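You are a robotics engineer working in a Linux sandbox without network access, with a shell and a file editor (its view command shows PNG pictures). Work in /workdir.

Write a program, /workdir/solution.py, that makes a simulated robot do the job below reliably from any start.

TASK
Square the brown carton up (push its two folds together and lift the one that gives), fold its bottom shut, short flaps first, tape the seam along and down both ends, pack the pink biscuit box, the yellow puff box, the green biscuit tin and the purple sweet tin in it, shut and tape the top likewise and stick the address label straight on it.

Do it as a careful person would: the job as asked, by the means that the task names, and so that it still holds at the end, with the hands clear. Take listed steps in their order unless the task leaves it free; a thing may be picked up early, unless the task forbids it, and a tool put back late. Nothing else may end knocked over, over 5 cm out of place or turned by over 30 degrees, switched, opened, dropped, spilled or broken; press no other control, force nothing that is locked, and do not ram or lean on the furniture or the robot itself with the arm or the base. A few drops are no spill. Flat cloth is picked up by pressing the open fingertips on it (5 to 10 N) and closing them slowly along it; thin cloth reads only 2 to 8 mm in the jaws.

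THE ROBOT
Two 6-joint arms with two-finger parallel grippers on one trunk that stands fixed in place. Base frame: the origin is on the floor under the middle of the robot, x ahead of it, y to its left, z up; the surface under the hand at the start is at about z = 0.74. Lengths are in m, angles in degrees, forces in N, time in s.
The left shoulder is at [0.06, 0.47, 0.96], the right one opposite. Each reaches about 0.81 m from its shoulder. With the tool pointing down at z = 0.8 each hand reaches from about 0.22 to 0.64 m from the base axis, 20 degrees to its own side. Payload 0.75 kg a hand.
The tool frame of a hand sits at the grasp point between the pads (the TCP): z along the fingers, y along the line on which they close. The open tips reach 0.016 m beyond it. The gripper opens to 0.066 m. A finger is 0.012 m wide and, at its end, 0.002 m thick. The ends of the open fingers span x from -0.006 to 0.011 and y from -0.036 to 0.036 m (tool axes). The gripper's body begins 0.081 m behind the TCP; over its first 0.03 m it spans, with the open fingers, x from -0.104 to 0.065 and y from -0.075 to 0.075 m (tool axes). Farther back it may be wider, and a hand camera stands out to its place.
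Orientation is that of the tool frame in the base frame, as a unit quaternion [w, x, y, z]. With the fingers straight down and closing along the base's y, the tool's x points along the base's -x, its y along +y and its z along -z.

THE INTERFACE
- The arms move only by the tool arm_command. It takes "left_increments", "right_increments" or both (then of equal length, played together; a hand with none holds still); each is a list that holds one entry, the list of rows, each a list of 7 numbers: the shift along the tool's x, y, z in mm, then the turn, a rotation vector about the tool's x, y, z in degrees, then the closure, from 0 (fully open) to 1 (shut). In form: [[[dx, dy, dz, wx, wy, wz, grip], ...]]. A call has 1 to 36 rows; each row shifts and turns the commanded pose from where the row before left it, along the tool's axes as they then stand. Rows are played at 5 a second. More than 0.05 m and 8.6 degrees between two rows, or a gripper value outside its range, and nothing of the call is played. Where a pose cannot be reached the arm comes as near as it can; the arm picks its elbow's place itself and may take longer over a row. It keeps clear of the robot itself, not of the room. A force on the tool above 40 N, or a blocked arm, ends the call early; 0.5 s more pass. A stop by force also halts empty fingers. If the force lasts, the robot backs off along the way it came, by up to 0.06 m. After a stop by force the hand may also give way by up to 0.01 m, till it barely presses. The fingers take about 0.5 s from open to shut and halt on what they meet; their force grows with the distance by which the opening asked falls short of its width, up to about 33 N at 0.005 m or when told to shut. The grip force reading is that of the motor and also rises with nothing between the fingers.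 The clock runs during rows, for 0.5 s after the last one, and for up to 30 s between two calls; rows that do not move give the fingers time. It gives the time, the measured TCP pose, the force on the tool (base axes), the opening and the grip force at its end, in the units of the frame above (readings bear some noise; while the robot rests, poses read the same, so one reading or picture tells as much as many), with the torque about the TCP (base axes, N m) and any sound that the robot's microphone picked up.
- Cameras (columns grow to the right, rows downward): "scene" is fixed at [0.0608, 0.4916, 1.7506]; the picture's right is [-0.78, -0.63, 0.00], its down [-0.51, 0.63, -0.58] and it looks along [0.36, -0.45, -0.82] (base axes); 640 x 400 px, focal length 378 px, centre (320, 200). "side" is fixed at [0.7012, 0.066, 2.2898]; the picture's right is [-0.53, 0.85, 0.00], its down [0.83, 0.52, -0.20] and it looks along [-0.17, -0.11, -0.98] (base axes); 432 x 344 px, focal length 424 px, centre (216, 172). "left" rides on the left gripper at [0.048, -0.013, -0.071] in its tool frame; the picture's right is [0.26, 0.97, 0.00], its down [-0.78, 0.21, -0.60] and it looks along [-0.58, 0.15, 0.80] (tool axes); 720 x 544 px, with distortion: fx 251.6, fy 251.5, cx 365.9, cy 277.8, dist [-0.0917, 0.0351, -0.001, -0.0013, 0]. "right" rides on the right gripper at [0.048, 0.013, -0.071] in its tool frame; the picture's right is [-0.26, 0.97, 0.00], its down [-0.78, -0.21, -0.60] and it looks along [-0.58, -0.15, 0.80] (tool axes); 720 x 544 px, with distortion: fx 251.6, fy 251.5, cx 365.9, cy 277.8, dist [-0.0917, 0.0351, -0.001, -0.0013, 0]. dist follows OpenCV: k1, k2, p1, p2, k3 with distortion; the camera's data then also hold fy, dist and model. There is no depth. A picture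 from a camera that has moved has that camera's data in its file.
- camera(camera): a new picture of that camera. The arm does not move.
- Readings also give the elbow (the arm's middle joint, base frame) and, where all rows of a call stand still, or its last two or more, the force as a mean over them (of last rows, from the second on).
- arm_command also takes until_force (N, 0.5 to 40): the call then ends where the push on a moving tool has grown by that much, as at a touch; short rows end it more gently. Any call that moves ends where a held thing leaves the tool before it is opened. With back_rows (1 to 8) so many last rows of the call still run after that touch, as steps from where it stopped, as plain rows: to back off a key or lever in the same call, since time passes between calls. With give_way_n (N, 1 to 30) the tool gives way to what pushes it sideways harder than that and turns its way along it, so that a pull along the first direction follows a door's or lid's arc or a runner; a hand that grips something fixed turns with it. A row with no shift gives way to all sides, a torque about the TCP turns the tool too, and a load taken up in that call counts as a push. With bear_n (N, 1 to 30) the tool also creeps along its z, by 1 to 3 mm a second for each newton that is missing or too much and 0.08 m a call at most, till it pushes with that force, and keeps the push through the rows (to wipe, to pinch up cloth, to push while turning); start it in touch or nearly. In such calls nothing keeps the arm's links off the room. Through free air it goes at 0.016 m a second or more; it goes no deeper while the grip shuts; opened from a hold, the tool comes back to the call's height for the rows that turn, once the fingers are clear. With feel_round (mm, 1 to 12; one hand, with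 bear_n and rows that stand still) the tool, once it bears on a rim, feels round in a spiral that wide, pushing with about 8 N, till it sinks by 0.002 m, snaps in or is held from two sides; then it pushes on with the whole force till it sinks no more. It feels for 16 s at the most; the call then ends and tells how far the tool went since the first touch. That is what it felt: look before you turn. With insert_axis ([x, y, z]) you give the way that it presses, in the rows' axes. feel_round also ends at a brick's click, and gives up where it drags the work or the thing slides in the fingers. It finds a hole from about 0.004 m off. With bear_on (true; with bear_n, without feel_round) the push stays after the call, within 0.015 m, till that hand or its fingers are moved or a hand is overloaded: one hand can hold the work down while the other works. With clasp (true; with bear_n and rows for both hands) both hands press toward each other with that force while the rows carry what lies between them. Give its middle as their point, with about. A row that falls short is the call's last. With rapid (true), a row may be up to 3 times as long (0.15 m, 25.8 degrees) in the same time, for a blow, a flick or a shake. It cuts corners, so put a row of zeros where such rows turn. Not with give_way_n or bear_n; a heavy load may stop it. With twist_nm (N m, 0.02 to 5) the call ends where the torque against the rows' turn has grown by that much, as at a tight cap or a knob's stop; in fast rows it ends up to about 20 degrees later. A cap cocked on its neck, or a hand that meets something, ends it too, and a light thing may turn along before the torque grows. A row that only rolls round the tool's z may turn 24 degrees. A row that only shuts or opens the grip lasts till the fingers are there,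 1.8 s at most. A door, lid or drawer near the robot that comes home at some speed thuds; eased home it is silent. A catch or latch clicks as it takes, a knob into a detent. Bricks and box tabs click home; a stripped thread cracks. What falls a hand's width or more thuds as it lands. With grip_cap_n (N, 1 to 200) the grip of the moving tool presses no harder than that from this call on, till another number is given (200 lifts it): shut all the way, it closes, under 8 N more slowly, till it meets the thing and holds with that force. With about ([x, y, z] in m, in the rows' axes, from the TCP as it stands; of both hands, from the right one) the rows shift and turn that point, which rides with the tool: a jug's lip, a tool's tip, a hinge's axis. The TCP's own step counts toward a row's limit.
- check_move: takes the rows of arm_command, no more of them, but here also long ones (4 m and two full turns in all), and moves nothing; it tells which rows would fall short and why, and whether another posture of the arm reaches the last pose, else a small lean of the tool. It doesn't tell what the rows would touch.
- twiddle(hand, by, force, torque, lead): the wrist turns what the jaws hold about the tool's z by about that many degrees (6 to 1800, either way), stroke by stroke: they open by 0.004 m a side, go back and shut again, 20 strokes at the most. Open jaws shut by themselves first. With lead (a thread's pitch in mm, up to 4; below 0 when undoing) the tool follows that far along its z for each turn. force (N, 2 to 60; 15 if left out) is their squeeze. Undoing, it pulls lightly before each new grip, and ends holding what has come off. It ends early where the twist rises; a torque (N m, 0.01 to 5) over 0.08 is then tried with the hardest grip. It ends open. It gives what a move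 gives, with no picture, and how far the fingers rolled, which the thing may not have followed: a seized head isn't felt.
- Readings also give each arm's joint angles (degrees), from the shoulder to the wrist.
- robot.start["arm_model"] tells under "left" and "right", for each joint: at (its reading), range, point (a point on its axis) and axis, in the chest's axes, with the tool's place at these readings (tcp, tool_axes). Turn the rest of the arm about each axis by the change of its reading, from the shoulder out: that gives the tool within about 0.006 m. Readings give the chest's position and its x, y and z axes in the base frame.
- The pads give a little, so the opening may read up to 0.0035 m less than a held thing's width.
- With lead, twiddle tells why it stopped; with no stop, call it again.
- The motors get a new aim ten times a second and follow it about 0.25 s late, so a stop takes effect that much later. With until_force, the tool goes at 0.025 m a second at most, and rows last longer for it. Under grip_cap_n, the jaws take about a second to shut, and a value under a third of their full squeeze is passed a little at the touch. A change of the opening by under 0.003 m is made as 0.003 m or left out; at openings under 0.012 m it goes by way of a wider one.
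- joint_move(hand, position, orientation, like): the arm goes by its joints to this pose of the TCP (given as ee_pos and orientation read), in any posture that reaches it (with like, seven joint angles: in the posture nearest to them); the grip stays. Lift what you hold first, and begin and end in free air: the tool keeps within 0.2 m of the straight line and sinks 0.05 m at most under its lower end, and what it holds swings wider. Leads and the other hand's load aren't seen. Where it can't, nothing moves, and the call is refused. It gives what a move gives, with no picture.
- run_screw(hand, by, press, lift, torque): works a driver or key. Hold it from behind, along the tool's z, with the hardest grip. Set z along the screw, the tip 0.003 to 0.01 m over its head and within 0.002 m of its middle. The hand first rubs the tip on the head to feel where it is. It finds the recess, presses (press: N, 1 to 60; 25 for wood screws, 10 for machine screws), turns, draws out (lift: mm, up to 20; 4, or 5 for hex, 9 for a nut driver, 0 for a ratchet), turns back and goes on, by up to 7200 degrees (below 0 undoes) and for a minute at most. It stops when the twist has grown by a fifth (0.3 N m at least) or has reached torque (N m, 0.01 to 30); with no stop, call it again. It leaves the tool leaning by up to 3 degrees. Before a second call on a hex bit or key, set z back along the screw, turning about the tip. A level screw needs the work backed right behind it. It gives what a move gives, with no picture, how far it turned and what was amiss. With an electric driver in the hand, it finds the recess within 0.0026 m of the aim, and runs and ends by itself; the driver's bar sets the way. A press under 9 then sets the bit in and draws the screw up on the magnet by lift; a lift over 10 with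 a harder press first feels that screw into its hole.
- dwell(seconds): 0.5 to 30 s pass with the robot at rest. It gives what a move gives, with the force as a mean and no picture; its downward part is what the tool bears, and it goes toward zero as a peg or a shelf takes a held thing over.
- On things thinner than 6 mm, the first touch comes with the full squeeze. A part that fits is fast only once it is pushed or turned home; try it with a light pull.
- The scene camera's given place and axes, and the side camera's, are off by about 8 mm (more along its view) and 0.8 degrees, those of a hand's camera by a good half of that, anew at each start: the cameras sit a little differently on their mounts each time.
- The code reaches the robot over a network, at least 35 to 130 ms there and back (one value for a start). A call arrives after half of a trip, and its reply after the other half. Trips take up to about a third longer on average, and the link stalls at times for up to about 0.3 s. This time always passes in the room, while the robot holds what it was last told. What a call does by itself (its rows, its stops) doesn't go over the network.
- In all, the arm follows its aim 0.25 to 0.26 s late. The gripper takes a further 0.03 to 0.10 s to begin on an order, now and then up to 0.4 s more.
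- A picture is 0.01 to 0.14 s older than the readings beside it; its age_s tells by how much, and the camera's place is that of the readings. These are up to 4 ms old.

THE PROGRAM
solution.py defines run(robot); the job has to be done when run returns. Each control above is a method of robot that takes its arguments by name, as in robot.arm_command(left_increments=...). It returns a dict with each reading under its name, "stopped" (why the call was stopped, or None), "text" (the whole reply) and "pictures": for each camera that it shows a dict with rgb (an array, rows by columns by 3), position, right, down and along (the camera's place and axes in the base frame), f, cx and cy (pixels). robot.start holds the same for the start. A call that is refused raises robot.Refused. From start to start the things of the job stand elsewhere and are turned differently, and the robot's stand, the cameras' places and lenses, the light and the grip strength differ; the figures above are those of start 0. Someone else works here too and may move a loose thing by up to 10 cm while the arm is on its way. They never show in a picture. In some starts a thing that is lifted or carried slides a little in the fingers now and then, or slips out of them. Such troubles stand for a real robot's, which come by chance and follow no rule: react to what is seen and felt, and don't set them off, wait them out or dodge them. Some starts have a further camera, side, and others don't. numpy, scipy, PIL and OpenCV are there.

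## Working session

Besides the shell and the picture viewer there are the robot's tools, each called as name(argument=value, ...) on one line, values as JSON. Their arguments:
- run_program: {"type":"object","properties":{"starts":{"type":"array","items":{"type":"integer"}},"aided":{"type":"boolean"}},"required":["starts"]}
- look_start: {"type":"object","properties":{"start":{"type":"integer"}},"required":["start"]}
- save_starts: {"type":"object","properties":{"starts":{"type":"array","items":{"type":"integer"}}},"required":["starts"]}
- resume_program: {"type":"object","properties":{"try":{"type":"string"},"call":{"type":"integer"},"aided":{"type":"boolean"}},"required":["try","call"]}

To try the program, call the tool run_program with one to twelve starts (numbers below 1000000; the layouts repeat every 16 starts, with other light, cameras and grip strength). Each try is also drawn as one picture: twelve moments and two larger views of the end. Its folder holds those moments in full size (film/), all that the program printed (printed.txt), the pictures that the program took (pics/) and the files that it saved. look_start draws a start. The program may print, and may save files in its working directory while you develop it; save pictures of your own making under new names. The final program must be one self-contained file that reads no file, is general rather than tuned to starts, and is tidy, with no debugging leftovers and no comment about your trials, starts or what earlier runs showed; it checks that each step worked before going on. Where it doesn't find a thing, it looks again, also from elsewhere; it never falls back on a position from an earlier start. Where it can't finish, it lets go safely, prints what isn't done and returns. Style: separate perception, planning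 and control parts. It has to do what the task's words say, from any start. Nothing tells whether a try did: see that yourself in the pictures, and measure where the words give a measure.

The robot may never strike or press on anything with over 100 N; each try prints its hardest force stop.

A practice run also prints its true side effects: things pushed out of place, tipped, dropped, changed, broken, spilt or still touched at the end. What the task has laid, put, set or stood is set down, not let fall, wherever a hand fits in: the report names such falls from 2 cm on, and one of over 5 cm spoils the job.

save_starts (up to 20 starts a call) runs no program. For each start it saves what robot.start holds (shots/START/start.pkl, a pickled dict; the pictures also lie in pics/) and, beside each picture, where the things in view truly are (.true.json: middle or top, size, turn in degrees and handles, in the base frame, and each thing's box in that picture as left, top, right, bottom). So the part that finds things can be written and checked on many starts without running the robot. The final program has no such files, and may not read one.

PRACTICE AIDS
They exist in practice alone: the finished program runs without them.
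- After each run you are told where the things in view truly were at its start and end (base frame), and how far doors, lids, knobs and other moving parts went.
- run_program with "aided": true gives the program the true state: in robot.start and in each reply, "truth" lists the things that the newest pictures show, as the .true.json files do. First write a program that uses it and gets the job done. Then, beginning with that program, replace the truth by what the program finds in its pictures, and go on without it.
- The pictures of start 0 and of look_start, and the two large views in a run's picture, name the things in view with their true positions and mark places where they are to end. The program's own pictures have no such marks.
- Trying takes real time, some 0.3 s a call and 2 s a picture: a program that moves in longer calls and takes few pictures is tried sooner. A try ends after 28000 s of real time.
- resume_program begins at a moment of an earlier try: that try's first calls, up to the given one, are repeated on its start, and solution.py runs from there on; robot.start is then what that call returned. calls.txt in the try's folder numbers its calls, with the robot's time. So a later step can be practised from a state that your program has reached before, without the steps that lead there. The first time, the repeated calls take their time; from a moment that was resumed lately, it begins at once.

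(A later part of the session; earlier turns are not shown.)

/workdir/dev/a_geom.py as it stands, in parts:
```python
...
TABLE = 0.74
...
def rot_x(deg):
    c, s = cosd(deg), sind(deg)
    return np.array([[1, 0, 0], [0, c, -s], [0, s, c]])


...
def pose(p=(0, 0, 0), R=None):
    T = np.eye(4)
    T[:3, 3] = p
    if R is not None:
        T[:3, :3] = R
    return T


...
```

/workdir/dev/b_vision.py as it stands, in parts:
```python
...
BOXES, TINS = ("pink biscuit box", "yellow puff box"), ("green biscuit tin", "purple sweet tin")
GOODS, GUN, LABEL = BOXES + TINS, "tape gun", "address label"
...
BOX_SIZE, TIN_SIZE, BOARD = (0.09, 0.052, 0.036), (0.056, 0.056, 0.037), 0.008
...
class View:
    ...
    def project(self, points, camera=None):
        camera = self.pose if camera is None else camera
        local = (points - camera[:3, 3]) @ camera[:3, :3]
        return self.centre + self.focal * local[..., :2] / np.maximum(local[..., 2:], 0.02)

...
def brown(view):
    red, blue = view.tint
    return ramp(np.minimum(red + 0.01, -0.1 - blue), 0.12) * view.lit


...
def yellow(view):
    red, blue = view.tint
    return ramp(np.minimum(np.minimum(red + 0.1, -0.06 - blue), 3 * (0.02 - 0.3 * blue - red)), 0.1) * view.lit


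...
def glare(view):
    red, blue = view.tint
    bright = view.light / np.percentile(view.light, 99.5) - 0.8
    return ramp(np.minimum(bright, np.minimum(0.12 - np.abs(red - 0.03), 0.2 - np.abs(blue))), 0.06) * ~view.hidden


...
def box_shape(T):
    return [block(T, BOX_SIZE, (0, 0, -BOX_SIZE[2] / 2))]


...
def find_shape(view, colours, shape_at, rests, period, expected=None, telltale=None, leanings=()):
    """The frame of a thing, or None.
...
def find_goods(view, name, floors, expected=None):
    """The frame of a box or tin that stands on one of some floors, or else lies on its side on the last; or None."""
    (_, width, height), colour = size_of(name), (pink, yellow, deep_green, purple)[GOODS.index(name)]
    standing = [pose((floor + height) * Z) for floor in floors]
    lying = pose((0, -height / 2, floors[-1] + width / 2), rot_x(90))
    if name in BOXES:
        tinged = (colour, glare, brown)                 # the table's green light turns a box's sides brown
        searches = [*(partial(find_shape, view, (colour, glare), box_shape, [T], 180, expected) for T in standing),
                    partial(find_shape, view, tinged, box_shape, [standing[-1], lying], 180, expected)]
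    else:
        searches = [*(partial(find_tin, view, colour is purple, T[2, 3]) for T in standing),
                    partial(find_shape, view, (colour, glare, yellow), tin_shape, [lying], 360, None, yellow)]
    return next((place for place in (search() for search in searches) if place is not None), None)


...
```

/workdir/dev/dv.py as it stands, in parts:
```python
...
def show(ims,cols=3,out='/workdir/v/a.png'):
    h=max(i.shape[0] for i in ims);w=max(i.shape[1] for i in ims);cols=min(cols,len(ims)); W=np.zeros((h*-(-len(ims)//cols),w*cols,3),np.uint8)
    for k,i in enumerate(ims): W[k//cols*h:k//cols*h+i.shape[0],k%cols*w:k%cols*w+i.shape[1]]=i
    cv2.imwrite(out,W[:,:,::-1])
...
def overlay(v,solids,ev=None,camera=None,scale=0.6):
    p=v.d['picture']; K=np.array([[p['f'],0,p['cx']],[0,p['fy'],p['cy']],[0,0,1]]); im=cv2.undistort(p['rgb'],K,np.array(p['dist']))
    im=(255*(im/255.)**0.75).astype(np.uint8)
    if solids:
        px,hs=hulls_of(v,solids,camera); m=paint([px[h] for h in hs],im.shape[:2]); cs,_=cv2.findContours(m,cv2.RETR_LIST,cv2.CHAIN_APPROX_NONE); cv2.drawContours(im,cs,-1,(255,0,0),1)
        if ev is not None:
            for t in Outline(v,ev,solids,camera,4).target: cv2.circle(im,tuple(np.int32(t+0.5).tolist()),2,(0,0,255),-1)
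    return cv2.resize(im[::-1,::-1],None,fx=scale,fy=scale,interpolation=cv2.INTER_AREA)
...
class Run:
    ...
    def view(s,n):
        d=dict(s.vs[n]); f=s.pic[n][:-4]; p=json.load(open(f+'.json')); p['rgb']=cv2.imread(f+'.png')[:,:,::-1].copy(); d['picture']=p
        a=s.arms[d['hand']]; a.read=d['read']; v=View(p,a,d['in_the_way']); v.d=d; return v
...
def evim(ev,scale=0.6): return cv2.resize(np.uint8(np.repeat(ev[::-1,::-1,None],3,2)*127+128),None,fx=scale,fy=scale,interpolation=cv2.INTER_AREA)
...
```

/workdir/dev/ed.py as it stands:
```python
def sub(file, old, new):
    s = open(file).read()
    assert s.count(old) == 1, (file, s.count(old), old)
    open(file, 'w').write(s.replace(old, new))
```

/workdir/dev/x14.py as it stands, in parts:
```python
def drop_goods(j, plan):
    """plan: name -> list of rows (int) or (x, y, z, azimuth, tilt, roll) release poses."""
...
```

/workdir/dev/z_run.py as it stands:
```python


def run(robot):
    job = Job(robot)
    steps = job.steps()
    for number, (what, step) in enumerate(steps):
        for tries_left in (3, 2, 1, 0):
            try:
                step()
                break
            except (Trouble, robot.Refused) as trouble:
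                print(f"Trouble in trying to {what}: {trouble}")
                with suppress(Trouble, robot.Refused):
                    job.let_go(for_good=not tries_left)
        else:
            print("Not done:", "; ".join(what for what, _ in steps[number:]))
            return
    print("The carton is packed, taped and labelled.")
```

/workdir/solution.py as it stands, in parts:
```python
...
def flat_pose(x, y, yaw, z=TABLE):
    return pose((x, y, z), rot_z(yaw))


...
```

```bash
cd /workdir/dev; cat > /tmp/q.py <<'E'
exec(open('dv.py').read())
R=Run('135_start406'); ims=[]
fw=fits_well
def fits_well(a,c,l=40): print('   ',a,c,end=';'); return fw(a,c,l)
def crop(im,v,P):
    u=np.int32(v.project(np.array(P))); im=cv2.copyMakeBorder(np.ascontiguousarray(im[::-1,::-1]),90,90,90,90,0); return cv2.resize(im[u[1]:u[1]+180,u[0]:u[0]+180][::-1,::-1],None,fx=2,fy=2)
for n in (456,468):
    v=R.view(n); print('\n',n); P=find_goods(v,BOXES[1],(TABLE+BOARD,TABLE)); print('|',end='')
    L=find_shape(v,(yellow,glare),box_shape,[pose((0,-0.018,TABLE+0.026),rot_x(90))],180)
    ev=np.max([yellow(v),glare(v),brown(v)],0); c=(0.389,0.188,0.766)
    ims+=[crop(i,v,c) for i in (overlay(v,box_shape(P),ev,scale=1),overlay(v,box_shape(L),ev,scale=1),evim(ev,1),evim(yellow(v),1))]
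show(ims,4)
E
python3 /tmp/q.py
```

```text
 456
    27 13;    0 2;    27 15;    0 0;    28 14;    0 3;    28 14;    0 2;    39 14;    0 3;    38 6;    0 2;    31 22;    1 4;    27 12;    1 1;|    41 0;    0 3;    41 0;    1 1;Traceback (most recent call last):
  File "/tmp/q.py", line 11, in <module>
    ims+=[crop(i,v,c) for i in (overlay(v,box_shape(P),ev,scale=1),overlay(v,box_shape(L),ev,scale=1),evim(ev,1),evim(yellow(v),1))]
          ~~~~^^^^^^^
  File "/tmp/q.py", line 6, in crop
    u=np.int32(v.project(np.array(P))); im=cv2.copyMakeBorder(np.ascontiguousarray(im[::-1,::-1]),90,90,90,90,0); return cv2.resize(im[u[1]:u[1]+180,u[0]:u[0]+180][::-1,::-1],None,fx=2,fy=2)
                                                                                                                         ~~~~~~~~~~^^^^^^^^^^^^^^^^^^^^^^^^^^^^^^^^^^^^^^^^^^^^^^^^^^^^^^^^^^^
cv2.error: OpenCV(4.12.0) /io/opencv/modules/imgproc/src/resize.cpp:4208: error: (-215:Assertion failed) !ssize.empty() in function 'resize'
```

View /workdir/v/a.png

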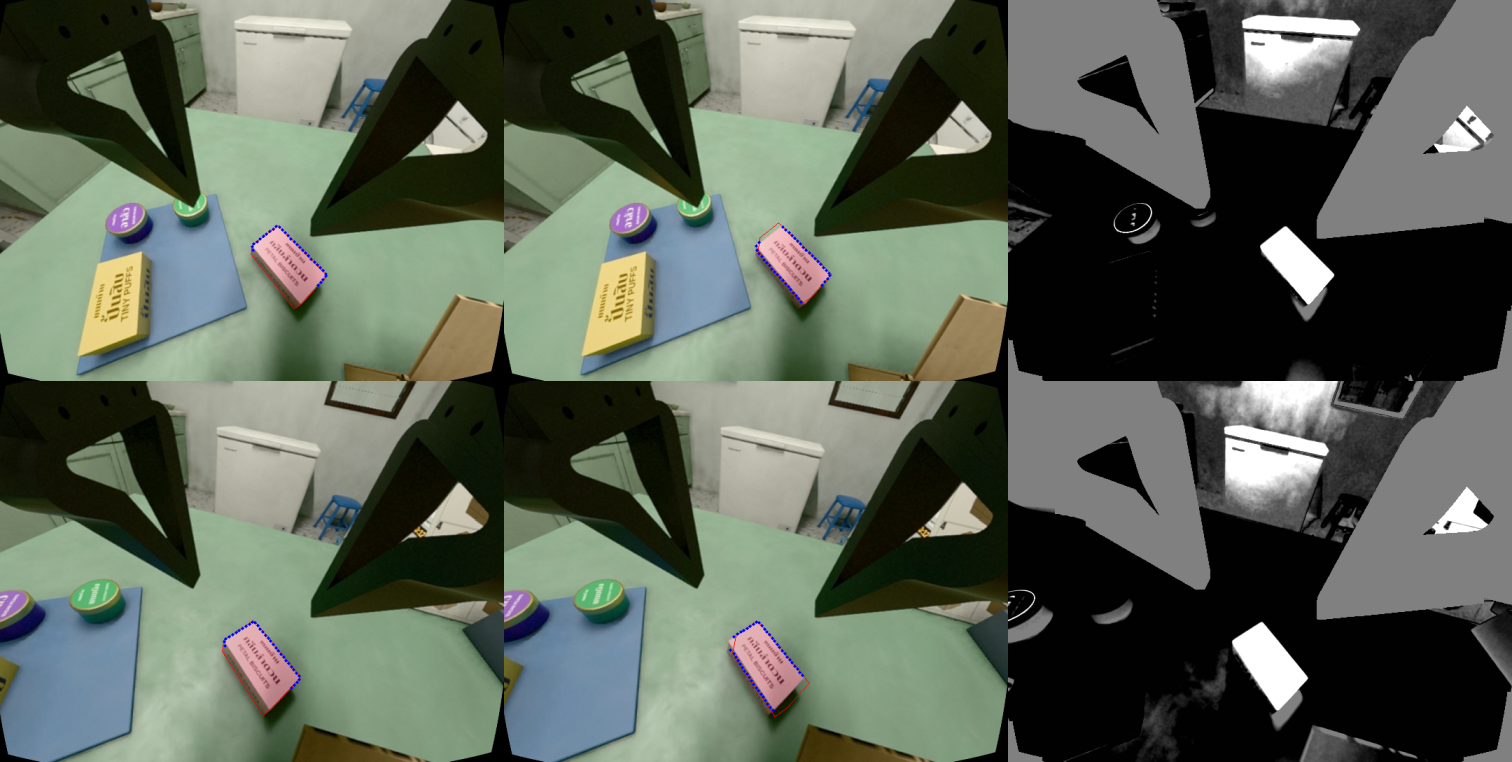

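```bash
cd /workdir/dev; cat > /tmp/e.py <<'E'
from ed import sub
V,P,J='b_vision.py','b_zplan.py','d_job.py'
sub(V,'''        tinged = (colour, glare, brown)                 # the table's green light turns a box's sides brown
''','''        tinged = (colour, glare, brown if colour is pink else colour)   # the table's green light browns pink sides
''')
E
PYTHONPATH=. python3 /tmp/e.py; awk 'length>120{print FILENAME": "FNR}' a_geom.py b_vision.py b_zplan.py c_control.py d_job.py z_run.py
python3 q36.py 135_start406 | cut -c1-420
cat > /tmp/x.py <<'E'
RESUME='/workdir/runs/135_start406/state_332.pkl'
E
cat x14.py >> /tmp/x.py; cat >> /tmp/x.py <<'E'
def EXPERIMENT(j):
    drop_goods(j, zip(GOODS, (((0.50, 0.19, 0.09, -30, 95, 90), (0.5, 0.2, 0.085, -30, 90, -90)), ((0.48, 0.22, 0.085, -20, 90, 90), 11, 19),
      ((0.42, 0.22, 0.06, -30, 70, 180), (0.5, 0.22, 0.05, 10, 70, 180), 22), ((0.45, 0.3, 0.05, -30, 70, 180), 9, (0.4, 0.2, 0.05, -50, 70, 180), 20))))
E
./mk /tmp/x.py
```

```text
135_start406 340 green  FAR [0.441 0.349 0.767] True [0.582, 0.34, 0.766] 0 cam [-0.046 -0.015  0.13 ]
135_start406 364 pink b HEIGHT [0.448 0.17  0.766] True [0.448, 0.169, 0.758] 0 cam [-0.068  0.028  0.326]
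135_start406 471 yellow CLASS [0.396 0.185 0.758] True [0.389, 0.188, 0.766] 90 cam [-0.116  0.185  0.343]
135_start406 512 yellow CLASS [0.398 0.183 0.758] True [0.389, 0.188, 0.766] 90 cam [-0.112  0.184  0.341]
135_start406 607 pink b FAR [0.441 0.191 0.758] True [0.449, 0.165, 0.758] 0 cam [-0.004  0.13   0.139]
[(('flat', 'gn', 'FAR'), 1), (('flat', 'gn', 'none'), 2), (('flat', 'gn', 'ok'), 11), (('flat', 'pn', 'none'), 3), (('flat', 'pn', 'ok'), 14), (('flat', 'px', 'FAR'), 1), (('flat', 'px', 'HEIGHT'), 1), (('flat', 'px', 'none'), 25), (('flat', 'px', 'ok'), 13), (('flat', 'yx', 'ok'), 3), (('side', 'pn', 'none'), 8), (('side', 'pn', 'ok'), 3), (('side', 'yx', 'CLASS'), 2), (('side', 'yx', 'none'), 22), (('side', 'yx', '
```

resume_program(try="135_start406", call=332, aided=true)

```text
start 406: the program ran to its end; ended at 1078 s after 372 calls; force stops 1, the hardest at 40 N; side effects: none; picture: runs/138_start406/film.png
truly, at the start (base frame, m): brown carton middle [0.471, 0.01, 0.742], turned -116.0 degrees; pink biscuit box middle [0.491, 0.281, 0.766], turned 33.0 degrees; brown carton inside top [0.433, 0.028, 0.818], turned -116.0 degrees; yellow puff box middle [0.439, 0.361, 0.766], turned 33.0 degrees; green biscuit tin middle [0.582, 0.34, 0.766], turned 33.0 degrees; purple sweet tin middle [0.529, 0.42, 0.766], turned 33.0 degrees; address label middle [0.673, -0.36, 0.815], turned -92.0 degrees; brown carton back bottom flap middle [0.327, -0.086, 0.751], turned to 0.0 degrees (shut 90.0, open 0.0); order board middle [0.503, 0.346, 0.744], turned 33.0 degrees; brown carton back wall middle [0.404, -0.125, 0.751], turned to 178.0 degrees (shut 90.0, open 0.0); brown carton front bottom flap middle [0.393, 0.048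, 0.742], turned to 0.0 degrees (shut 90.0, open 0.0); brown carton left bottom flap middle [0.412, 0.078, 0.748], turned to 0.0 degrees (shut 90.0, open 0.0); brown carton back top flap middle [0.482, -0.163, 0.751], turned to 0.0 degrees (shut 90.0, open 0.0); brown carton left wall middle [0.486, 0.041, 0.748], turned to 2.0 degrees (shut 90.0, open 0.0); brown carton front top flap middle [0.548, -0.028, 0.742], turned to 0.0 degrees (shut 90.0, open 0.0); brown carton left top flap middle [0.56, 0.005, 0.748], turned to 0.0 degrees (shut 90.0, open 0.0)
truly, at the end (base frame, m): 
truly, parts that move: brown carton back bottom flap turns from 90 (shut) to 0 (open) degrees: 0 at the start, 0 to 90.4 on the way, 90.3 at the end; brown carton back wall turns from 90 (shut) to 0 (open) degrees: 178 at the start, 92.6 to 178 on the way, 92.6 at the end; brown carton front bottom flap turns from 90 (shut) to 0 (open) degrees: 0 at the start, 0 to 90.4 on the way, 90.3 at the end; brown carton left bottom flap turns from 90 (shut) to 0 (open) degrees: 0 at the start, 0 to 92.3 on the way, 90 at the end; brown carton back top flap turns from 90 (shut) to 0 (open) degrees: 0 at the start, -35.5 to 0 on the way, -35.2 at the end; brown carton left wall turns from 90 (shut) to 0 (open) degrees: 2 at the start, 2 to 87.4 on the way, 87.4 at the end; brown carton front top flap turns from 90 (shut) to 0 (open) degrees: 0 at the start, -32.6 to 0 on the way, -32.5 at the end; brown carton left top flap turns from 90 (shut) to 0 (open) degrees: 0 at the start, 0 to 5.2 on the way, 1.4 at the end
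```

```bash
cd /workdir/dev; cat > gl <<'E'
#!/bin/bash
W=${W:-150} /workdir/dev/lg $1 | grep -v "^ [0-9]* [lr] p\|> let_go\|> park\|> see_goods\|> pack\|dropped \[" | sed -E 's/ (biscuit|puff|sweet) (box|tin)//g; s/[()]//g; s/0\./\./g; s/, / /g' | awk '{k=$1$3$4; if ($4=="None" && k==p) next; p=k; print}'
E
chmod +x gl; ./gl 138
```

```text
138_start406/
 thing 336 pink [.491 .28  .784] 33 [0 1] true [.491 .281 .766] yaw 33.0 tilt 0
 thing 340 pink [.488 .281 .784] 33 [0 1] true [.491 .281 .766] yaw 33.0 tilt 0
TOPPLE [.484 .197 .827]
LANDED 358 pink true [.543 .172 .758] yaw 59.0 tilt 0 in rim [ .175 .193 -.081]
 thing 365 pink [.543 .172 .776] 58 [0 1] true [.543 .172 .758] yaw 59.0 tilt 0
 thing 368 pink [.545 .17  .776] 60 [0 1] true [.543 .172 .758] yaw 59.0 tilt 0
 thing 372 pink [.539 .171 .776] 58 [0 1] true [.543 .172 .758] yaw 59.0 tilt 0
TOPPLE [.485 .212 .824]
LANDED 390 pink true [.519 .166 .758] yaw -141.0 tilt 0 in rim [ .151 .187 -.081]
 thing 397 pink [.518 .164 .776] 40 [0 1] true [.519 .166 .758] yaw -141.0 tilt 0
 thing 401 pink [.515 .165 .776] 39 [0 1] true [.519 .166 .758] yaw -141.0 tilt 0
END 409 pink true [.412 -.02 .766] yaw -89.0 tilt 0 in rim [ .039 .004 -.073]
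 thing 413 yellow [.439 .361 .784] 34 [0 1] true [.439 .361 .766] yaw 33.0 tilt 0
 thing 417 yellow [.488 .34  .784] 33 [0 1] true [.492 .34 .766] yaw 33.0 tilt 0
 thing 421 yellow [.492 .34  .784] 32 [0 1] true [.492 .34 .766] yaw 33.0 tilt 0
 thing 425 yellow [.488 .339 .784] 33 [0 1] true [.492 .34 .766] yaw 33.0 tilt 0
TOPPLE [.464 .224 .823]
LANDED 443 yellow true [.528 .21 .763] yaw 79.0 tilt 6 in rim [ .161 .231 -.076]
 thing 450 yellow [.528 .213 .784] 78 [0 1] true [.528 .21 .763] yaw 79.0 tilt 6
 thing 453 yellow [.527 .209 .784] 79 [0 1] true [.528 .21 .763] yaw 79.0 tilt 6
 thing 457 yellow [.526 .214 .784] 81 [0 1] true [.528 .21 .763] yaw 79.0 tilt 6
DROP [.464 .115 .975]
 ! 461 77.9 heard: thud
LANDED 472 yellow true [.405 .173 .758] yaw -76.0 tilt 0 in rim [ .037 .197 -.081]
 thing 479 yellow None true [.405 .173 .758] yaw -76.0 tilt 0
 TROUBLE 506 the yellow is not seen ['see_goods' 2026 'see_thing' 1560]
LANDED 516 yellow true [.405 .173 .758] yaw -76.0 tilt 0 in rim [ .037 .197 -.081]
 thing 523 yellow None true [.405 .173 .758] yaw -76.0 tilt 0
 thing 526 yellow [.404 .173 .776] -77 [0 1] true [.405 .173 .758] yaw -76.0 tilt 0
 thing 529 yellow [.405 .173 .776] -77 [0 1] true [.405 .173 .758] yaw -76.0 tilt 0
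 thing 533 yellow [.403 .171 .776] -76 [0 1] true [.405 .173 .758] yaw -76.0 tilt 0
 ! 536 858.1 stopped in row 3 left hand: the held thing left the tool
DROP [.402 .171 .823]
LANDED 549 yellow true [.407 .176 .758] yaw -76.0 tilt 0 in rim [ .039 .2 -.081]
 thing 556 yellow [.407 .176 .776] -78 [0 1] true [.407 .176 .758] yaw -76.0 tilt 0
 thing 560 yellow [.405 .175 .776] -76 [0 1] true [.407 .176 .758] yaw -76.0 tilt 0
END 568 yellow true [.339 -.025 .765] yaw -88.0 tilt 0 in rim [-.034 .001 -.074]
 thing 572 green [.581 .34  .785] 0 [0 1] true [.582 .34 .766] yaw 33.0 tilt 0
 thing 576 green [.581 .34  .785] 0 [0 1] true [.582 .34 .766] yaw 33.0 tilt 0
 ! 581 922.5 stopped in row 8 left hand: the held thing left the tool
 TROUBLE 581 stopped in row 8 left hand: the held thing left the tool
LANDED 593 green true [.561 .335 .766] yaw 5.0 tilt 0 in rim [ .197 .355 -.073]
 thing 600 green [.56  .335 .785] 0 [0 1] true [.561 .335 .766] yaw 5.0 tilt 0
 thing 604 green [.559 .335 .785] 0 [0 1] true [.561 .335 .766] yaw 5.0 tilt 0
TOPPLE [.482 .209 .807]
 ! 612 966.8 stopped in row 3 left hand: the force on the tool passed its limit at 40 N the readings are from after the stop
 TROUBLE 612 stopped in row 3 left hand: the force on the tool passed its limit at 40 N the readings are from after the stop
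LANDED 613 green true [.506 .213 .807] yaw -137.0 tilt 83 in rim [ .139 .235 -.031]
 thing 623 green None true [.506 .213 .807] yaw -137.0 tilt 83
 TROUBLE 650 the green is not seen ['see_goods' 2026 'see_thing' 1560]
LANDED 660 green true [.506 .213 .807] yaw -137.0 tilt 83 in rim [ .139 .235 -.031]
 thing 667 green None true [.506 .213 .807] yaw -137.0 tilt 83
 TROUBLE 694 the green is not seen ['see_goods' 2026 'see_thing' 1560]
LANDED 704 green true [.506 .213 .807] yaw -137.0 tilt 83 in rim [ .139 .235 -.031]
FAILED green
end 704 1077.4 mid [ .372 -.022 .79 ] yaw 2.0 tilt 90 bbf~90 btf~-35 fbf~90 ftf~-32 lbf~90 lw~87 rbf~90 
```

```bash
cd /workdir/dev; cmp ../solution.py final_134.py | head -1; cat > /tmp/q.py <<'E'
exec(open('dv.py').read())
R=Run('138_'); ims=[]
ns=[n for n in sorted(R.vs) if 475<n<507]; print(ns); print([n for n in sorted(R.vs) if 613<n<651])
T=flat_pose(0.405,0.173,-76,0.776)
for n in ns[1:4]+ns[5:6]: v=R.view(n); ims.append(overlay(v,box_shape(T),scale=0.55))
for n in [n for n in sorted(R.vs) if 613<n<651][:4]: ims.append(overlay(R.view(n),None,scale=0.55))
show(ims,4)
E
python3 /tmp/q.py; W=220 ./lg 138 | grep -A12 "TROUBLE 612"
```

```text
../solution.py final_134.py differ: byte 6342, line 208
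[476, 479, 482, 485, 488, 491, 494, 497, 500, 503, 506]
[620, 623, 626, 629, 632, 635, 638, 641, 644, 647, 650]
 TROUBLE 612 stopped in row 3 (left hand): the force on the tool passed its limit at 40 N (the readings are from after the stop)
 612 l p [0.482 0.206 0.809] err [0. 0. 0.] F [-1.0, 0.2, 2.9] w 0.0659
 612 r p [ 0.393 -0.352 1.009] err [0. 0. 0.] F [2.8, 1.5, 2.0] w 0.0659
LANDED 613 green biscuit tin true [0.506, 0.213, 0.807] yaw -137.0 tilt 83 in rim [ 0.139 0.235 -0.031]
 > pack green biscuit tin call 613 t=967
 > see_goods green biscuit tin call 615 t=969
 thing 623 green biscuit tin None true [0.506, 0.213, 0.807] yaw -137.0 tilt 83
 thing 626 green biscuit tin None true [0.506, 0.213, 0.807] yaw -137.0 tilt 83
 thing 629 green biscuit tin None true [0.506, 0.213, 0.807] yaw -137.0 tilt 83
 thing 632 green biscuit tin None true [0.506, 0.213, 0.807] yaw -137.0 tilt 83
 thing 635 green biscuit tin None true [0.506, 0.213, 0.807] yaw -137.0 tilt 83
 thing 638 green biscuit tin None true [0.506, 0.213, 0.807] yaw -137.0 tilt 83
 thing 641 green biscuit tin None true [0.506, 0.213, 0.807] yaw -137.0 tilt 83
```

View /workdir/v/a.png

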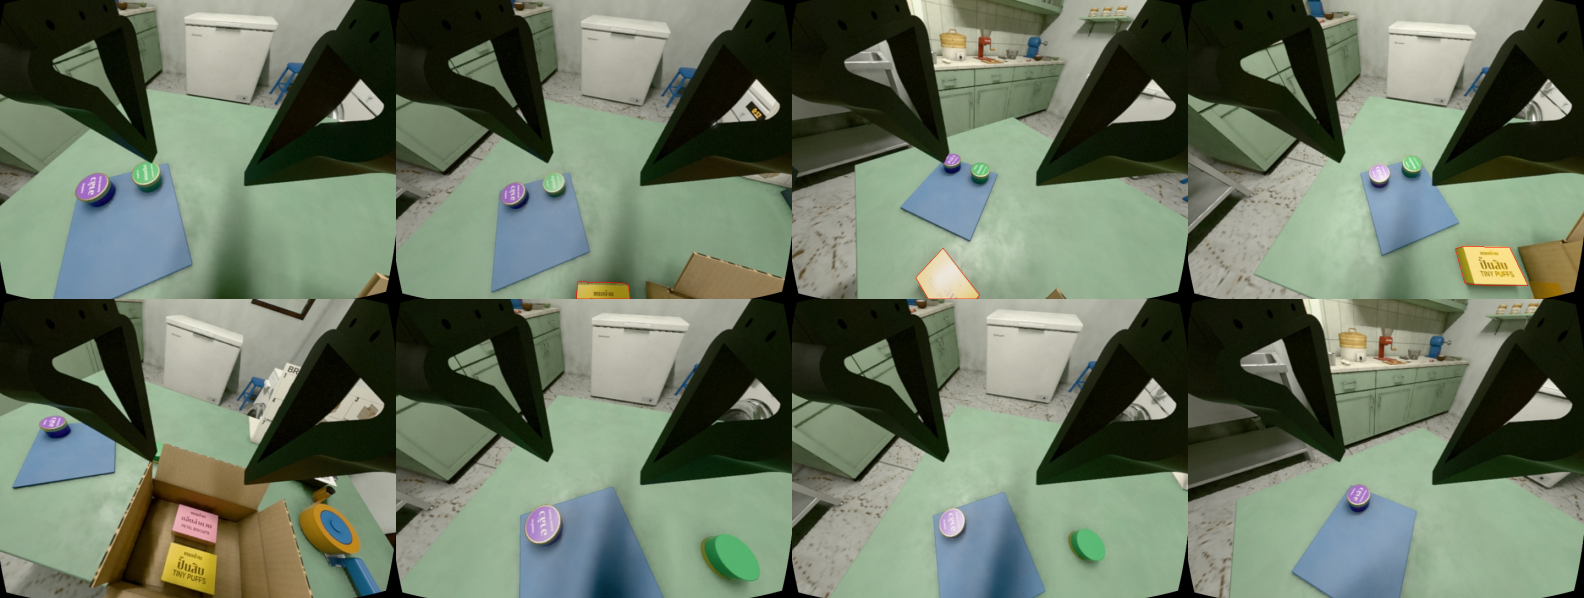

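```bash
cd /workdir; ls -la; ls -la dev | head -100; wc -l dev/a_geom.py dev/b_vision.py dev/b_zplan.py dev/c_control.py dev/d_job.py dev/z_run.py dev/final_134.py; cat dev/mk
```

```text
total 160
drwxr-xr-x   9 agent agent   4096 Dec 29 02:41 .
drwxr-xr-x  22 root  root    4096 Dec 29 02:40 ..
drwxr-xr-x   2 agent agent   4096 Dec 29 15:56 __pycache__
drwxr-xr-x   6 agent agent   4096 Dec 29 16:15 dev
drwxr-xr-x   2 agent agent   4096 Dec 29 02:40 pics
drwxr-xr-x 246 agent agent  12288 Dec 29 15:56 runs
drwxr-xr-x  18 agent agent   4096 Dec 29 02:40 shots
-rw-r--r--   1 agent agent 117686 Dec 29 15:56 solution.py
drwxr-xr-x   3 agent agent   4096 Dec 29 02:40 start0
drwxr-xr-x   2 agent agent   4096 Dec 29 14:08 v
total 9476
drwxr-xr-x 6 agent agent    4096 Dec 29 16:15 .
drwxr-xr-x 9 agent agent    4096 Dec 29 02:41 ..
-rw-r--r-- 1 agent agent    6081 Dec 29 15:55 a_geom.py
-rw-r--r-- 1 agent agent   26768 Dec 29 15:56 b_vision.py
-rw-r--r-- 1 agent agent   19052 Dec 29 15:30 b_zplan.py
drwxr-xr-x 2 agent agent    4096 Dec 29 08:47 bak
drwxr-xr-x 2 agent agent    4096 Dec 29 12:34 bak2
drwxr-xr-x 2 agent agent    4096 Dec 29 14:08 bak3
drwxr-xr-x 2 agent agent    4096 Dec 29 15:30 bak4
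-rw-r--r-- 1 agent agent    2592 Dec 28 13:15 base0.py
-rw-r--r-- 1 agent agent   13025 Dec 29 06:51 c_control.py
-rw-r--r-- 1 agent agent 3544281 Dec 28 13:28 cal.pkl
-rw-r--r-- 1 agent agent    1424 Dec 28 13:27 cal0.py
-rw-r--r-- 1 agent agent    3922 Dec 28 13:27 cal1.py
-rw-r--r-- 1 agent agent    2294 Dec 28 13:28 cal2.py
-rw-r--r-- 1 agent agent    1985 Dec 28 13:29 cal3.py
-rw-r--r-- 1 agent agent 4704518 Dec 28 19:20 cals.pkl
-rw-r--r-- 1 agent agent   40431 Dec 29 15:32 d_job.py
-rwxr-xr-x 1 agent agent     130 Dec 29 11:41 drop
-rw-r--r-- 1 agent agent    1308 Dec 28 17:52 dry.py
-rw-r--r-- 1 agent agent    5735 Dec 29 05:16 dry2.py
-rw-r--r-- 1 agent agent    6671 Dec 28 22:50 dv.py
-rw-r--r-- 1 agent agent     795 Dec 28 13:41 e1.py
-rw-r--r-- 1 agent agent    3551 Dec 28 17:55 e10.py
-rw-r--r-- 1 agent agent    3375 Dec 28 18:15 e11.py
-rw-r--r-- 1 agent agent    1332 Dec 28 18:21 e12.py
-rw-r--r-- 1 agent agent    1867 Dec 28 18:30 e13.py
-rw-r--r-- 1 agent agent    2274 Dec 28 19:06 e14.py
-rw-r--r-- 1 agent agent    1409 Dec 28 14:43 e2.py
-rw-r--r-- 1 agent agent     914 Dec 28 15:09 e3.py
-rw-r--r-- 1 agent agent    2604 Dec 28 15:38 e4.py
-rw-r--r-- 1 agent agent    1331 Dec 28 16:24 e5.py
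-rw-r--r-- 1 agent agent    2487 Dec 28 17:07 e6.py
-rw-r--r-- 1 agent agent     865 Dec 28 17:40 e7.py
-rw-r--r-- 1 agent agent    2024 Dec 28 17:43 e8.py
-rw-r--r-- 1 agent agent    2862 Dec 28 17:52 e9.py
-rw-r--r-- 1 agent agent     154 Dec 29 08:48 ed.py
-rw-r--r-- 1 agent agent     877 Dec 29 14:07 ends.py
-rw-r--r-- 1 agent agent  101404 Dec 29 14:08 final_134.py
-rw-r--r-- 1 agent agent     906 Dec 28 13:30 fr.py
-rw-r--r-- 1 agent agent    1028 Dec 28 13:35 fr2.py
-rwxr-xr-x 1 agent agent     264 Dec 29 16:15 gl
-rw-r--r-- 1 agent agent     583 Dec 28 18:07 gs.txt
-rw-r--r-- 1 agent agent   29820 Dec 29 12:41 gunout_f.pkl
-rw-r--r-- 1 agent agent   30859 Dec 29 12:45 gunout_n.pkl
-rw-r--r-- 1 agent agent  125982 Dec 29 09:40 gunset.pkl
-rw-r--r-- 1 agent agent    9438 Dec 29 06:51 harness.py
-rw-r--r-- 1 agent agent  300541 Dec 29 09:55 hyp0.pkl
-rw-r--r-- 1 agent agent  300084 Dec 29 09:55 hyp1.pkl
-rwxr-xr-x 1 agent agent     186 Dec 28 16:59 last
-rwxr-xr-x 1 agent agent     298 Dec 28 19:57 lg
-rwxr-xr-x 1 agent agent     427 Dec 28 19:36 mk
-rw-r--r-- 1 agent agent    1248 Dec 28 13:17 mont.py
-rw-r--r-- 1 agent agent      92 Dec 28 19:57 mv.py
-rw-r--r-- 1 agent agent    3689 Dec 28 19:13 old_d_task.txt
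-rw-r--r-- 1 agent agent    5259 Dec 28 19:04 old_harness.txt
-rw-r--r-- 1 agent agent    1171 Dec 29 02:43 q1.py
-rw-r--r-- 1 agent agent     559 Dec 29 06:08 q10.py
-rw-r--r-- 1 agent agent     576 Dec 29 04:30 q11.py
-rw-r--r-- 1 agent agent    1489 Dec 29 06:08 q12.py
-rw-r--r-- 1 agent agent     555 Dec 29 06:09 q13.py
-rw-r--r-- 1 agent agent     279 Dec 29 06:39 q14.py
-rw-r--r-- 1 agent agent     949 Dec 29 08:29 q15.py
-rw-r--r-- 1 agent agent     477 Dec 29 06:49 q16.py
-rw-r--r-- 1 agent agent     459 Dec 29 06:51 q17.py
-rw-r--r-- 1 agent agent    1456 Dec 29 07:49 q18.py
-rw-r--r-- 1 agent agent    1176 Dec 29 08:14 q19.py
-rw-r--r-- 1 agent agent     570 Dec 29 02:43 q2.py
-rw-r--r-- 1 agent agent     689 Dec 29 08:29 q20.py
-rw-r--r-- 1 agent agent    1979 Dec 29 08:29 q21.py
-rw-r--r-- 1 agent agent    1044 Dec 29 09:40 q22.py
-rw-r--r-- 1 agent agent    1762 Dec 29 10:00 q23.py
-rw-r--r-- 1 agent agent    1904 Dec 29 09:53 q24.py
-rw-r--r-- 1 agent agent     989 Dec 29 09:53 q25.py
-rw-r--r-- 1 agent agent     992 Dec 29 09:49 q26.py
-rw-r--r-- 1 agent agent     799 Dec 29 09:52 q27.py
-rw-r--r-- 1 agent agent     728 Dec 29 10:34 q28.py
-rw-r--r-- 1 agent agent     185 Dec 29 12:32 q29.py
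-rw-r--r-- 1 agent agent    1352 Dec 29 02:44 q3.py
-rw-r--r-- 1 agent agent     368 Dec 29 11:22 q30.py
-rw-r--r-- 1 agent agent     719 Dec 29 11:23 q31.py
-rw-r--r-- 1 agent agent     490 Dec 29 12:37 q32.py
-rw-r--r-- 1 agent agent     694 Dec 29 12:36 q33.py
-rw-r--r-- 1 agent agent    1171 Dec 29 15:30 q34.py
-rw-r--r-- 1 agent agent    1459 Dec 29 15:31 q35.py
-rw-r--r-- 1 agent agent    1336 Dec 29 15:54 q36.py
-rw-r--r-- 1 agent agent     454 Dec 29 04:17 q4.py
-rw-r--r-- 1 agent agent     752 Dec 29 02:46 q5.py
-rw-r--r-- 1 agent agent     826 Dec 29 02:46 q6.py
-rw-r--r-- 1 agent agent     398 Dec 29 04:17 q7.py
-rw-r--r-- 1 agent agent     711 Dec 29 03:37 q8.py
-rw-r--r-- 1 agent agent     475 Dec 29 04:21 q9.py
-rwxr-xr-x 1 agent agent     316 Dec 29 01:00 rl
-rwxr-xr-x 1 agent agent     750 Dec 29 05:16 sm
-rw-r--r-- 1 agent agent     545 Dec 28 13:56 stiff.py
-rw-r--r-- 1 agent agent     384 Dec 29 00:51 t.py
-rw-r--r-- 1 agent agent    1572 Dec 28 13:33 t1.py
-rw-r--r-- 1 agent agent     303 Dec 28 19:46 t2.py
-rw-r--r-- 1 agent agent     545 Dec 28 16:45 t3.py
   200 dev/a_geom.py
   548 dev/b_vision.py
   402 dev/b_zplan.py
   286 dev/c_control.py
   712 dev/d_job.py
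    18 dev/z_run.py
  2084 dev/final_134.py
  4250 total
#!/bin/bash
# ./mk 'python lines' : dev build ; ./mk final : final build
cd /workdir/dev
if [ "$1" = final ]; then cat a_geom.py b_vision.py b_zplan.py c_control.py d_job.py z_run.py > ../solution.py
else cat a_geom.py b_vision.py b_zplan.py c_control.py d_job.py z_run.py harness.py > ../solution.py; if [ -f "$1" ]; then cat $1 >> ../solution.py; else echo "$1" >> ../solution.py; fi; fi
python3 -m py_compile ../solution.py
```

```bash
cd /workdir/dev; cat a_geom.py; cat z_run.py
```

```text
"""Erect a flat carton, tape its bottom, pack four things in it, tape its top and stick a label on it.

The parts below: geometry and kinematics; perception (models fitted to the hand cameras' pictures); planning (free
routes, and the hands' poses for each piece of work); control (rows for the soft arms); and the job, step by step.
Lengths are in m, angles in degrees, forces in N. Poses are 4 x 4 matrices in the base frame unless said otherwise.
"""

import re
from collections import deque
from contextlib import suppress
from functools import partial
from itertools import cycle

import cv2
import numpy as np
from scipy.ndimage import map_coordinates
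from scipy.optimize import least_squares
from scipy.spatial.transform import Rotation

# ======================================================================
# Geometry and kinematics
# ======================================================================

X, Y, Z = np.eye(3)
SIDE = {"left": 1, "right": -1}
TABLE = 0.74
JOINT_RANGE = np.array([[-175, 175], [-104, 70], [2, 178], [-175, 175], [-105, 126], [-175, 175]], float)
UPPER_ARM, UPPER_ARM_BEND = np.hypot(0.3, 0.06), np.arctan2(0.06, 0.3)
FOREARM, HAND_LENGTH = 0.3, 0.2
TIP = 0.016


class Trouble(Exception):
    """A step of the job cannot be done or did not work."""


def unit(v):
    v = np.asarray(v, float)
    return v / np.linalg.norm(v)


def sind(deg):
    return np.sin(np.radians(deg))


def cosd(deg):
    return np.cos(np.radians(deg))


def wrap(deg, period=360.0):
    return (deg + period / 2) % period - period / 2


def heading(v):
    return np.degrees(np.arctan2(v[1], v[0]))


def rot_x(deg):
    c, s = cosd(deg), sind(deg)
    return np.array([[1, 0, 0], [0, c, -s], [0, s, c]])


def rot_y(deg):
    c, s = cosd(deg), sind(deg)
    return np.array([[c, 0, s], [0, 1, 0], [-s, 0, c]])


def rot_z(deg):
    c, s = cosd(deg), sind(deg)
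    return np.array([[c, -s, 0], [s, c, 0], [0, 0, 1]])


def rot_vec(degrees):
    return cv2.Rodrigues(np.radians(np.asarray(degrees, float)))[0]


def turn_of(R):
    """Rotation vector of a matrix, in degrees."""
    return np.degrees(Rotation.from_matrix(R).as_rotvec())


def pose(p=(0, 0, 0), R=None):
    T = np.eye(4)
    T[:3, 3] = p
    if R is not None:
        T[:3, :3] = R
    return T


def flat_pose(x, y, yaw, z=TABLE):
    return pose((x, y, z), rot_z(yaw))


def small_pose(v):
    """Pose from a shift in mm and a rotation vector in degrees."""
    return pose(np.asarray(v[:3]) / 1000, rot_vec(v[3:6]))


def inv(T):
    return pose(-T[:3, :3].T @ T[:3, 3], T[:3, :3].T)


def at(T, points):
    return np.asarray(points, float) @ T[:3, :3].T + T[:3, 3]


def shifted(T, d):
    return pose(T[:3, 3] + np.asarray(d, float), T[:3, :3])


def about(point, R):
    """The motion that turns by R about a point."""
    point = np.asarray(point, float)
    return pose(point - R @ point, R)


def blend(A, B, t):
    R = A[:3, :3] @ rot_vec(turn_of(A[:3, :3].T @ B[:3, :3]) * t)
    return pose(A[:3, 3] * (1 - t) + B[:3, 3] * t, R)


def square_up(R):
    u, _, v = np.linalg.svd(R)
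    return u @ v


def tool(azimuth, tilt, roll=0.0):
    """Fingers leaning by tilt from straight down toward azimuth; at roll 0 the camera is on the low side."""
    return rot_z(azimuth) @ rot_y(180 - tilt) @ rot_z(roll)


def shoulder(hand):
    return np.array([0.06, 0.47 * SIDE[hand], 0.96])


def arm_frames(hand, q):
    """Shoulder, elbow, wrist and TCP, and the frame after each joint."""
    s = SIDE[hand]
    R1 = rot_z(-s * q[0])
    R2 = R1 @ rot_y(q[1])
    R3 = R2 @ rot_y(q[2])
    R4 = R3 @ rot_z(-s * q[3])
    R5 = R4 @ rot_y(q[4])
    R6 = R5 @ rot_z(-s * q[5])
    elbow = shoulder(hand) + R2 @ (0.06, 0, 0.3)
    wrist = elbow + FOREARM * R3[:, 2]
    return (shoulder(hand), elbow, wrist, wrist + HAND_LENGTH * R6[:, 2]), (R1, R2, R3, R4, R5, R6)


def forward(hand, q):
    points, frames = arm_frames(hand, q)
    return pose(points[3], frames[5])


def postures(hand, T):
    """The joint angles for a tool pose, with the wrist plain and flipped; none if the pose is too far."""
    s, R = SIDE[hand], T[:3, :3]
    w = T[:3, 3] - HAND_LENGTH * R[:, 2] - shoulder(hand)
    c = (w @ w - UPPER_ARM ** 2 - FOREARM ** 2) / (2 * UPPER_ARM * FOREARM)
    if abs(c) > 1:
        return []
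    bend = np.arccos(c)
    lean = np.arctan2(np.hypot(w[0], w[1]), w[2]) - np.arctan2(FOREARM * np.sin(bend), UPPER_ARM + FOREARM * c)
    swing, lift, elbow = heading(w), np.degrees(lean - UPPER_ARM_BEND), np.degrees(bend + UPPER_ARM_BEND)
    M = (rot_z(swing) @ rot_y(lift + elbow)).T @ R
    pitch = np.degrees(np.arccos(np.clip(M[2, 2], -1, 1)))
    return [np.array([-s * swing, lift, elbow, -s * heading(k * M[:2, 2]), k * pitch,
                      -s * heading((-k * M[2, 0], k * M[2, 1]))]) for k in (1, -1)]


def inverse(hand, T, near):
    return min(postures(hand, T), key=lambda q: np.abs(q - near).sum(), default=None)


def room_in_joints(q, offsets=0.0):
    """Degrees to the nearest joint limit; a nearly straight elbow counts as one."""
    if q is None:
        return -90.0
    q = q - offsets
    return float(min(np.min(q - JOINT_RANGE[:, 0]), np.min(JOINT_RANGE[:, 1] - q), q[2] - 18))


def jacobian(hand, q):
    (p0, p1, p2, p3), R = arm_frames(hand, q)
    s = SIDE[hand]
    axes = np.array([-s * R[0][:, 2], R[1][:, 1], R[2][:, 1], -s * R[3][:, 2], R[4][:, 1], -s * R[5][:, 2]])
    return np.vstack([np.cross(axes, p3 - np.array([p0, p0, p1, p2, p2, p2])).T, axes.T])


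def gravity_torques(hand, q, load):
    """Joint torques from the arm's weight and a load (mass, place in the tool frame)."""
    (p0, p1, p2, p3), R = arm_frames(hand, q)
    J = jacobian(hand, q)
    masses = [(0.8, (p0 + p1) / 2 + 0.05 * R[1][:, 2], 2), (0.7, (p1 + p2) / 2, 3),
              (0.75, p2 + R[5] @ (-0.01, 0, 0.09), 6), (load[0], p3 + R[5] @ load[1], 6)]
    torques = np.zeros(6)
    for mass, centre, joints in masses:
        weight = -9.81 * mass * Z
        torques[:joints] += (J.T @ np.r_[weight, np.cross(centre - p3, weight)])[:joints]
    return torques


def run(robot):
    job = Job(robot)
    steps = job.steps()
    for number, (what, step) in enumerate(steps):
        for tries_left in (3, 2, 1, 0):
            try:
                step()
                break
            except (Trouble, robot.Refused) as trouble:
                print(f"Trouble in trying to {what}: {trouble}")
                with suppress(Trouble, robot.Refused):
                    job.let_go(for_good=not tries_left)
        else:
            print("Not done:", "; ".join(what for what, _ in steps[number:]))
            return
    print("The carton is packed, taped and labelled.")
```

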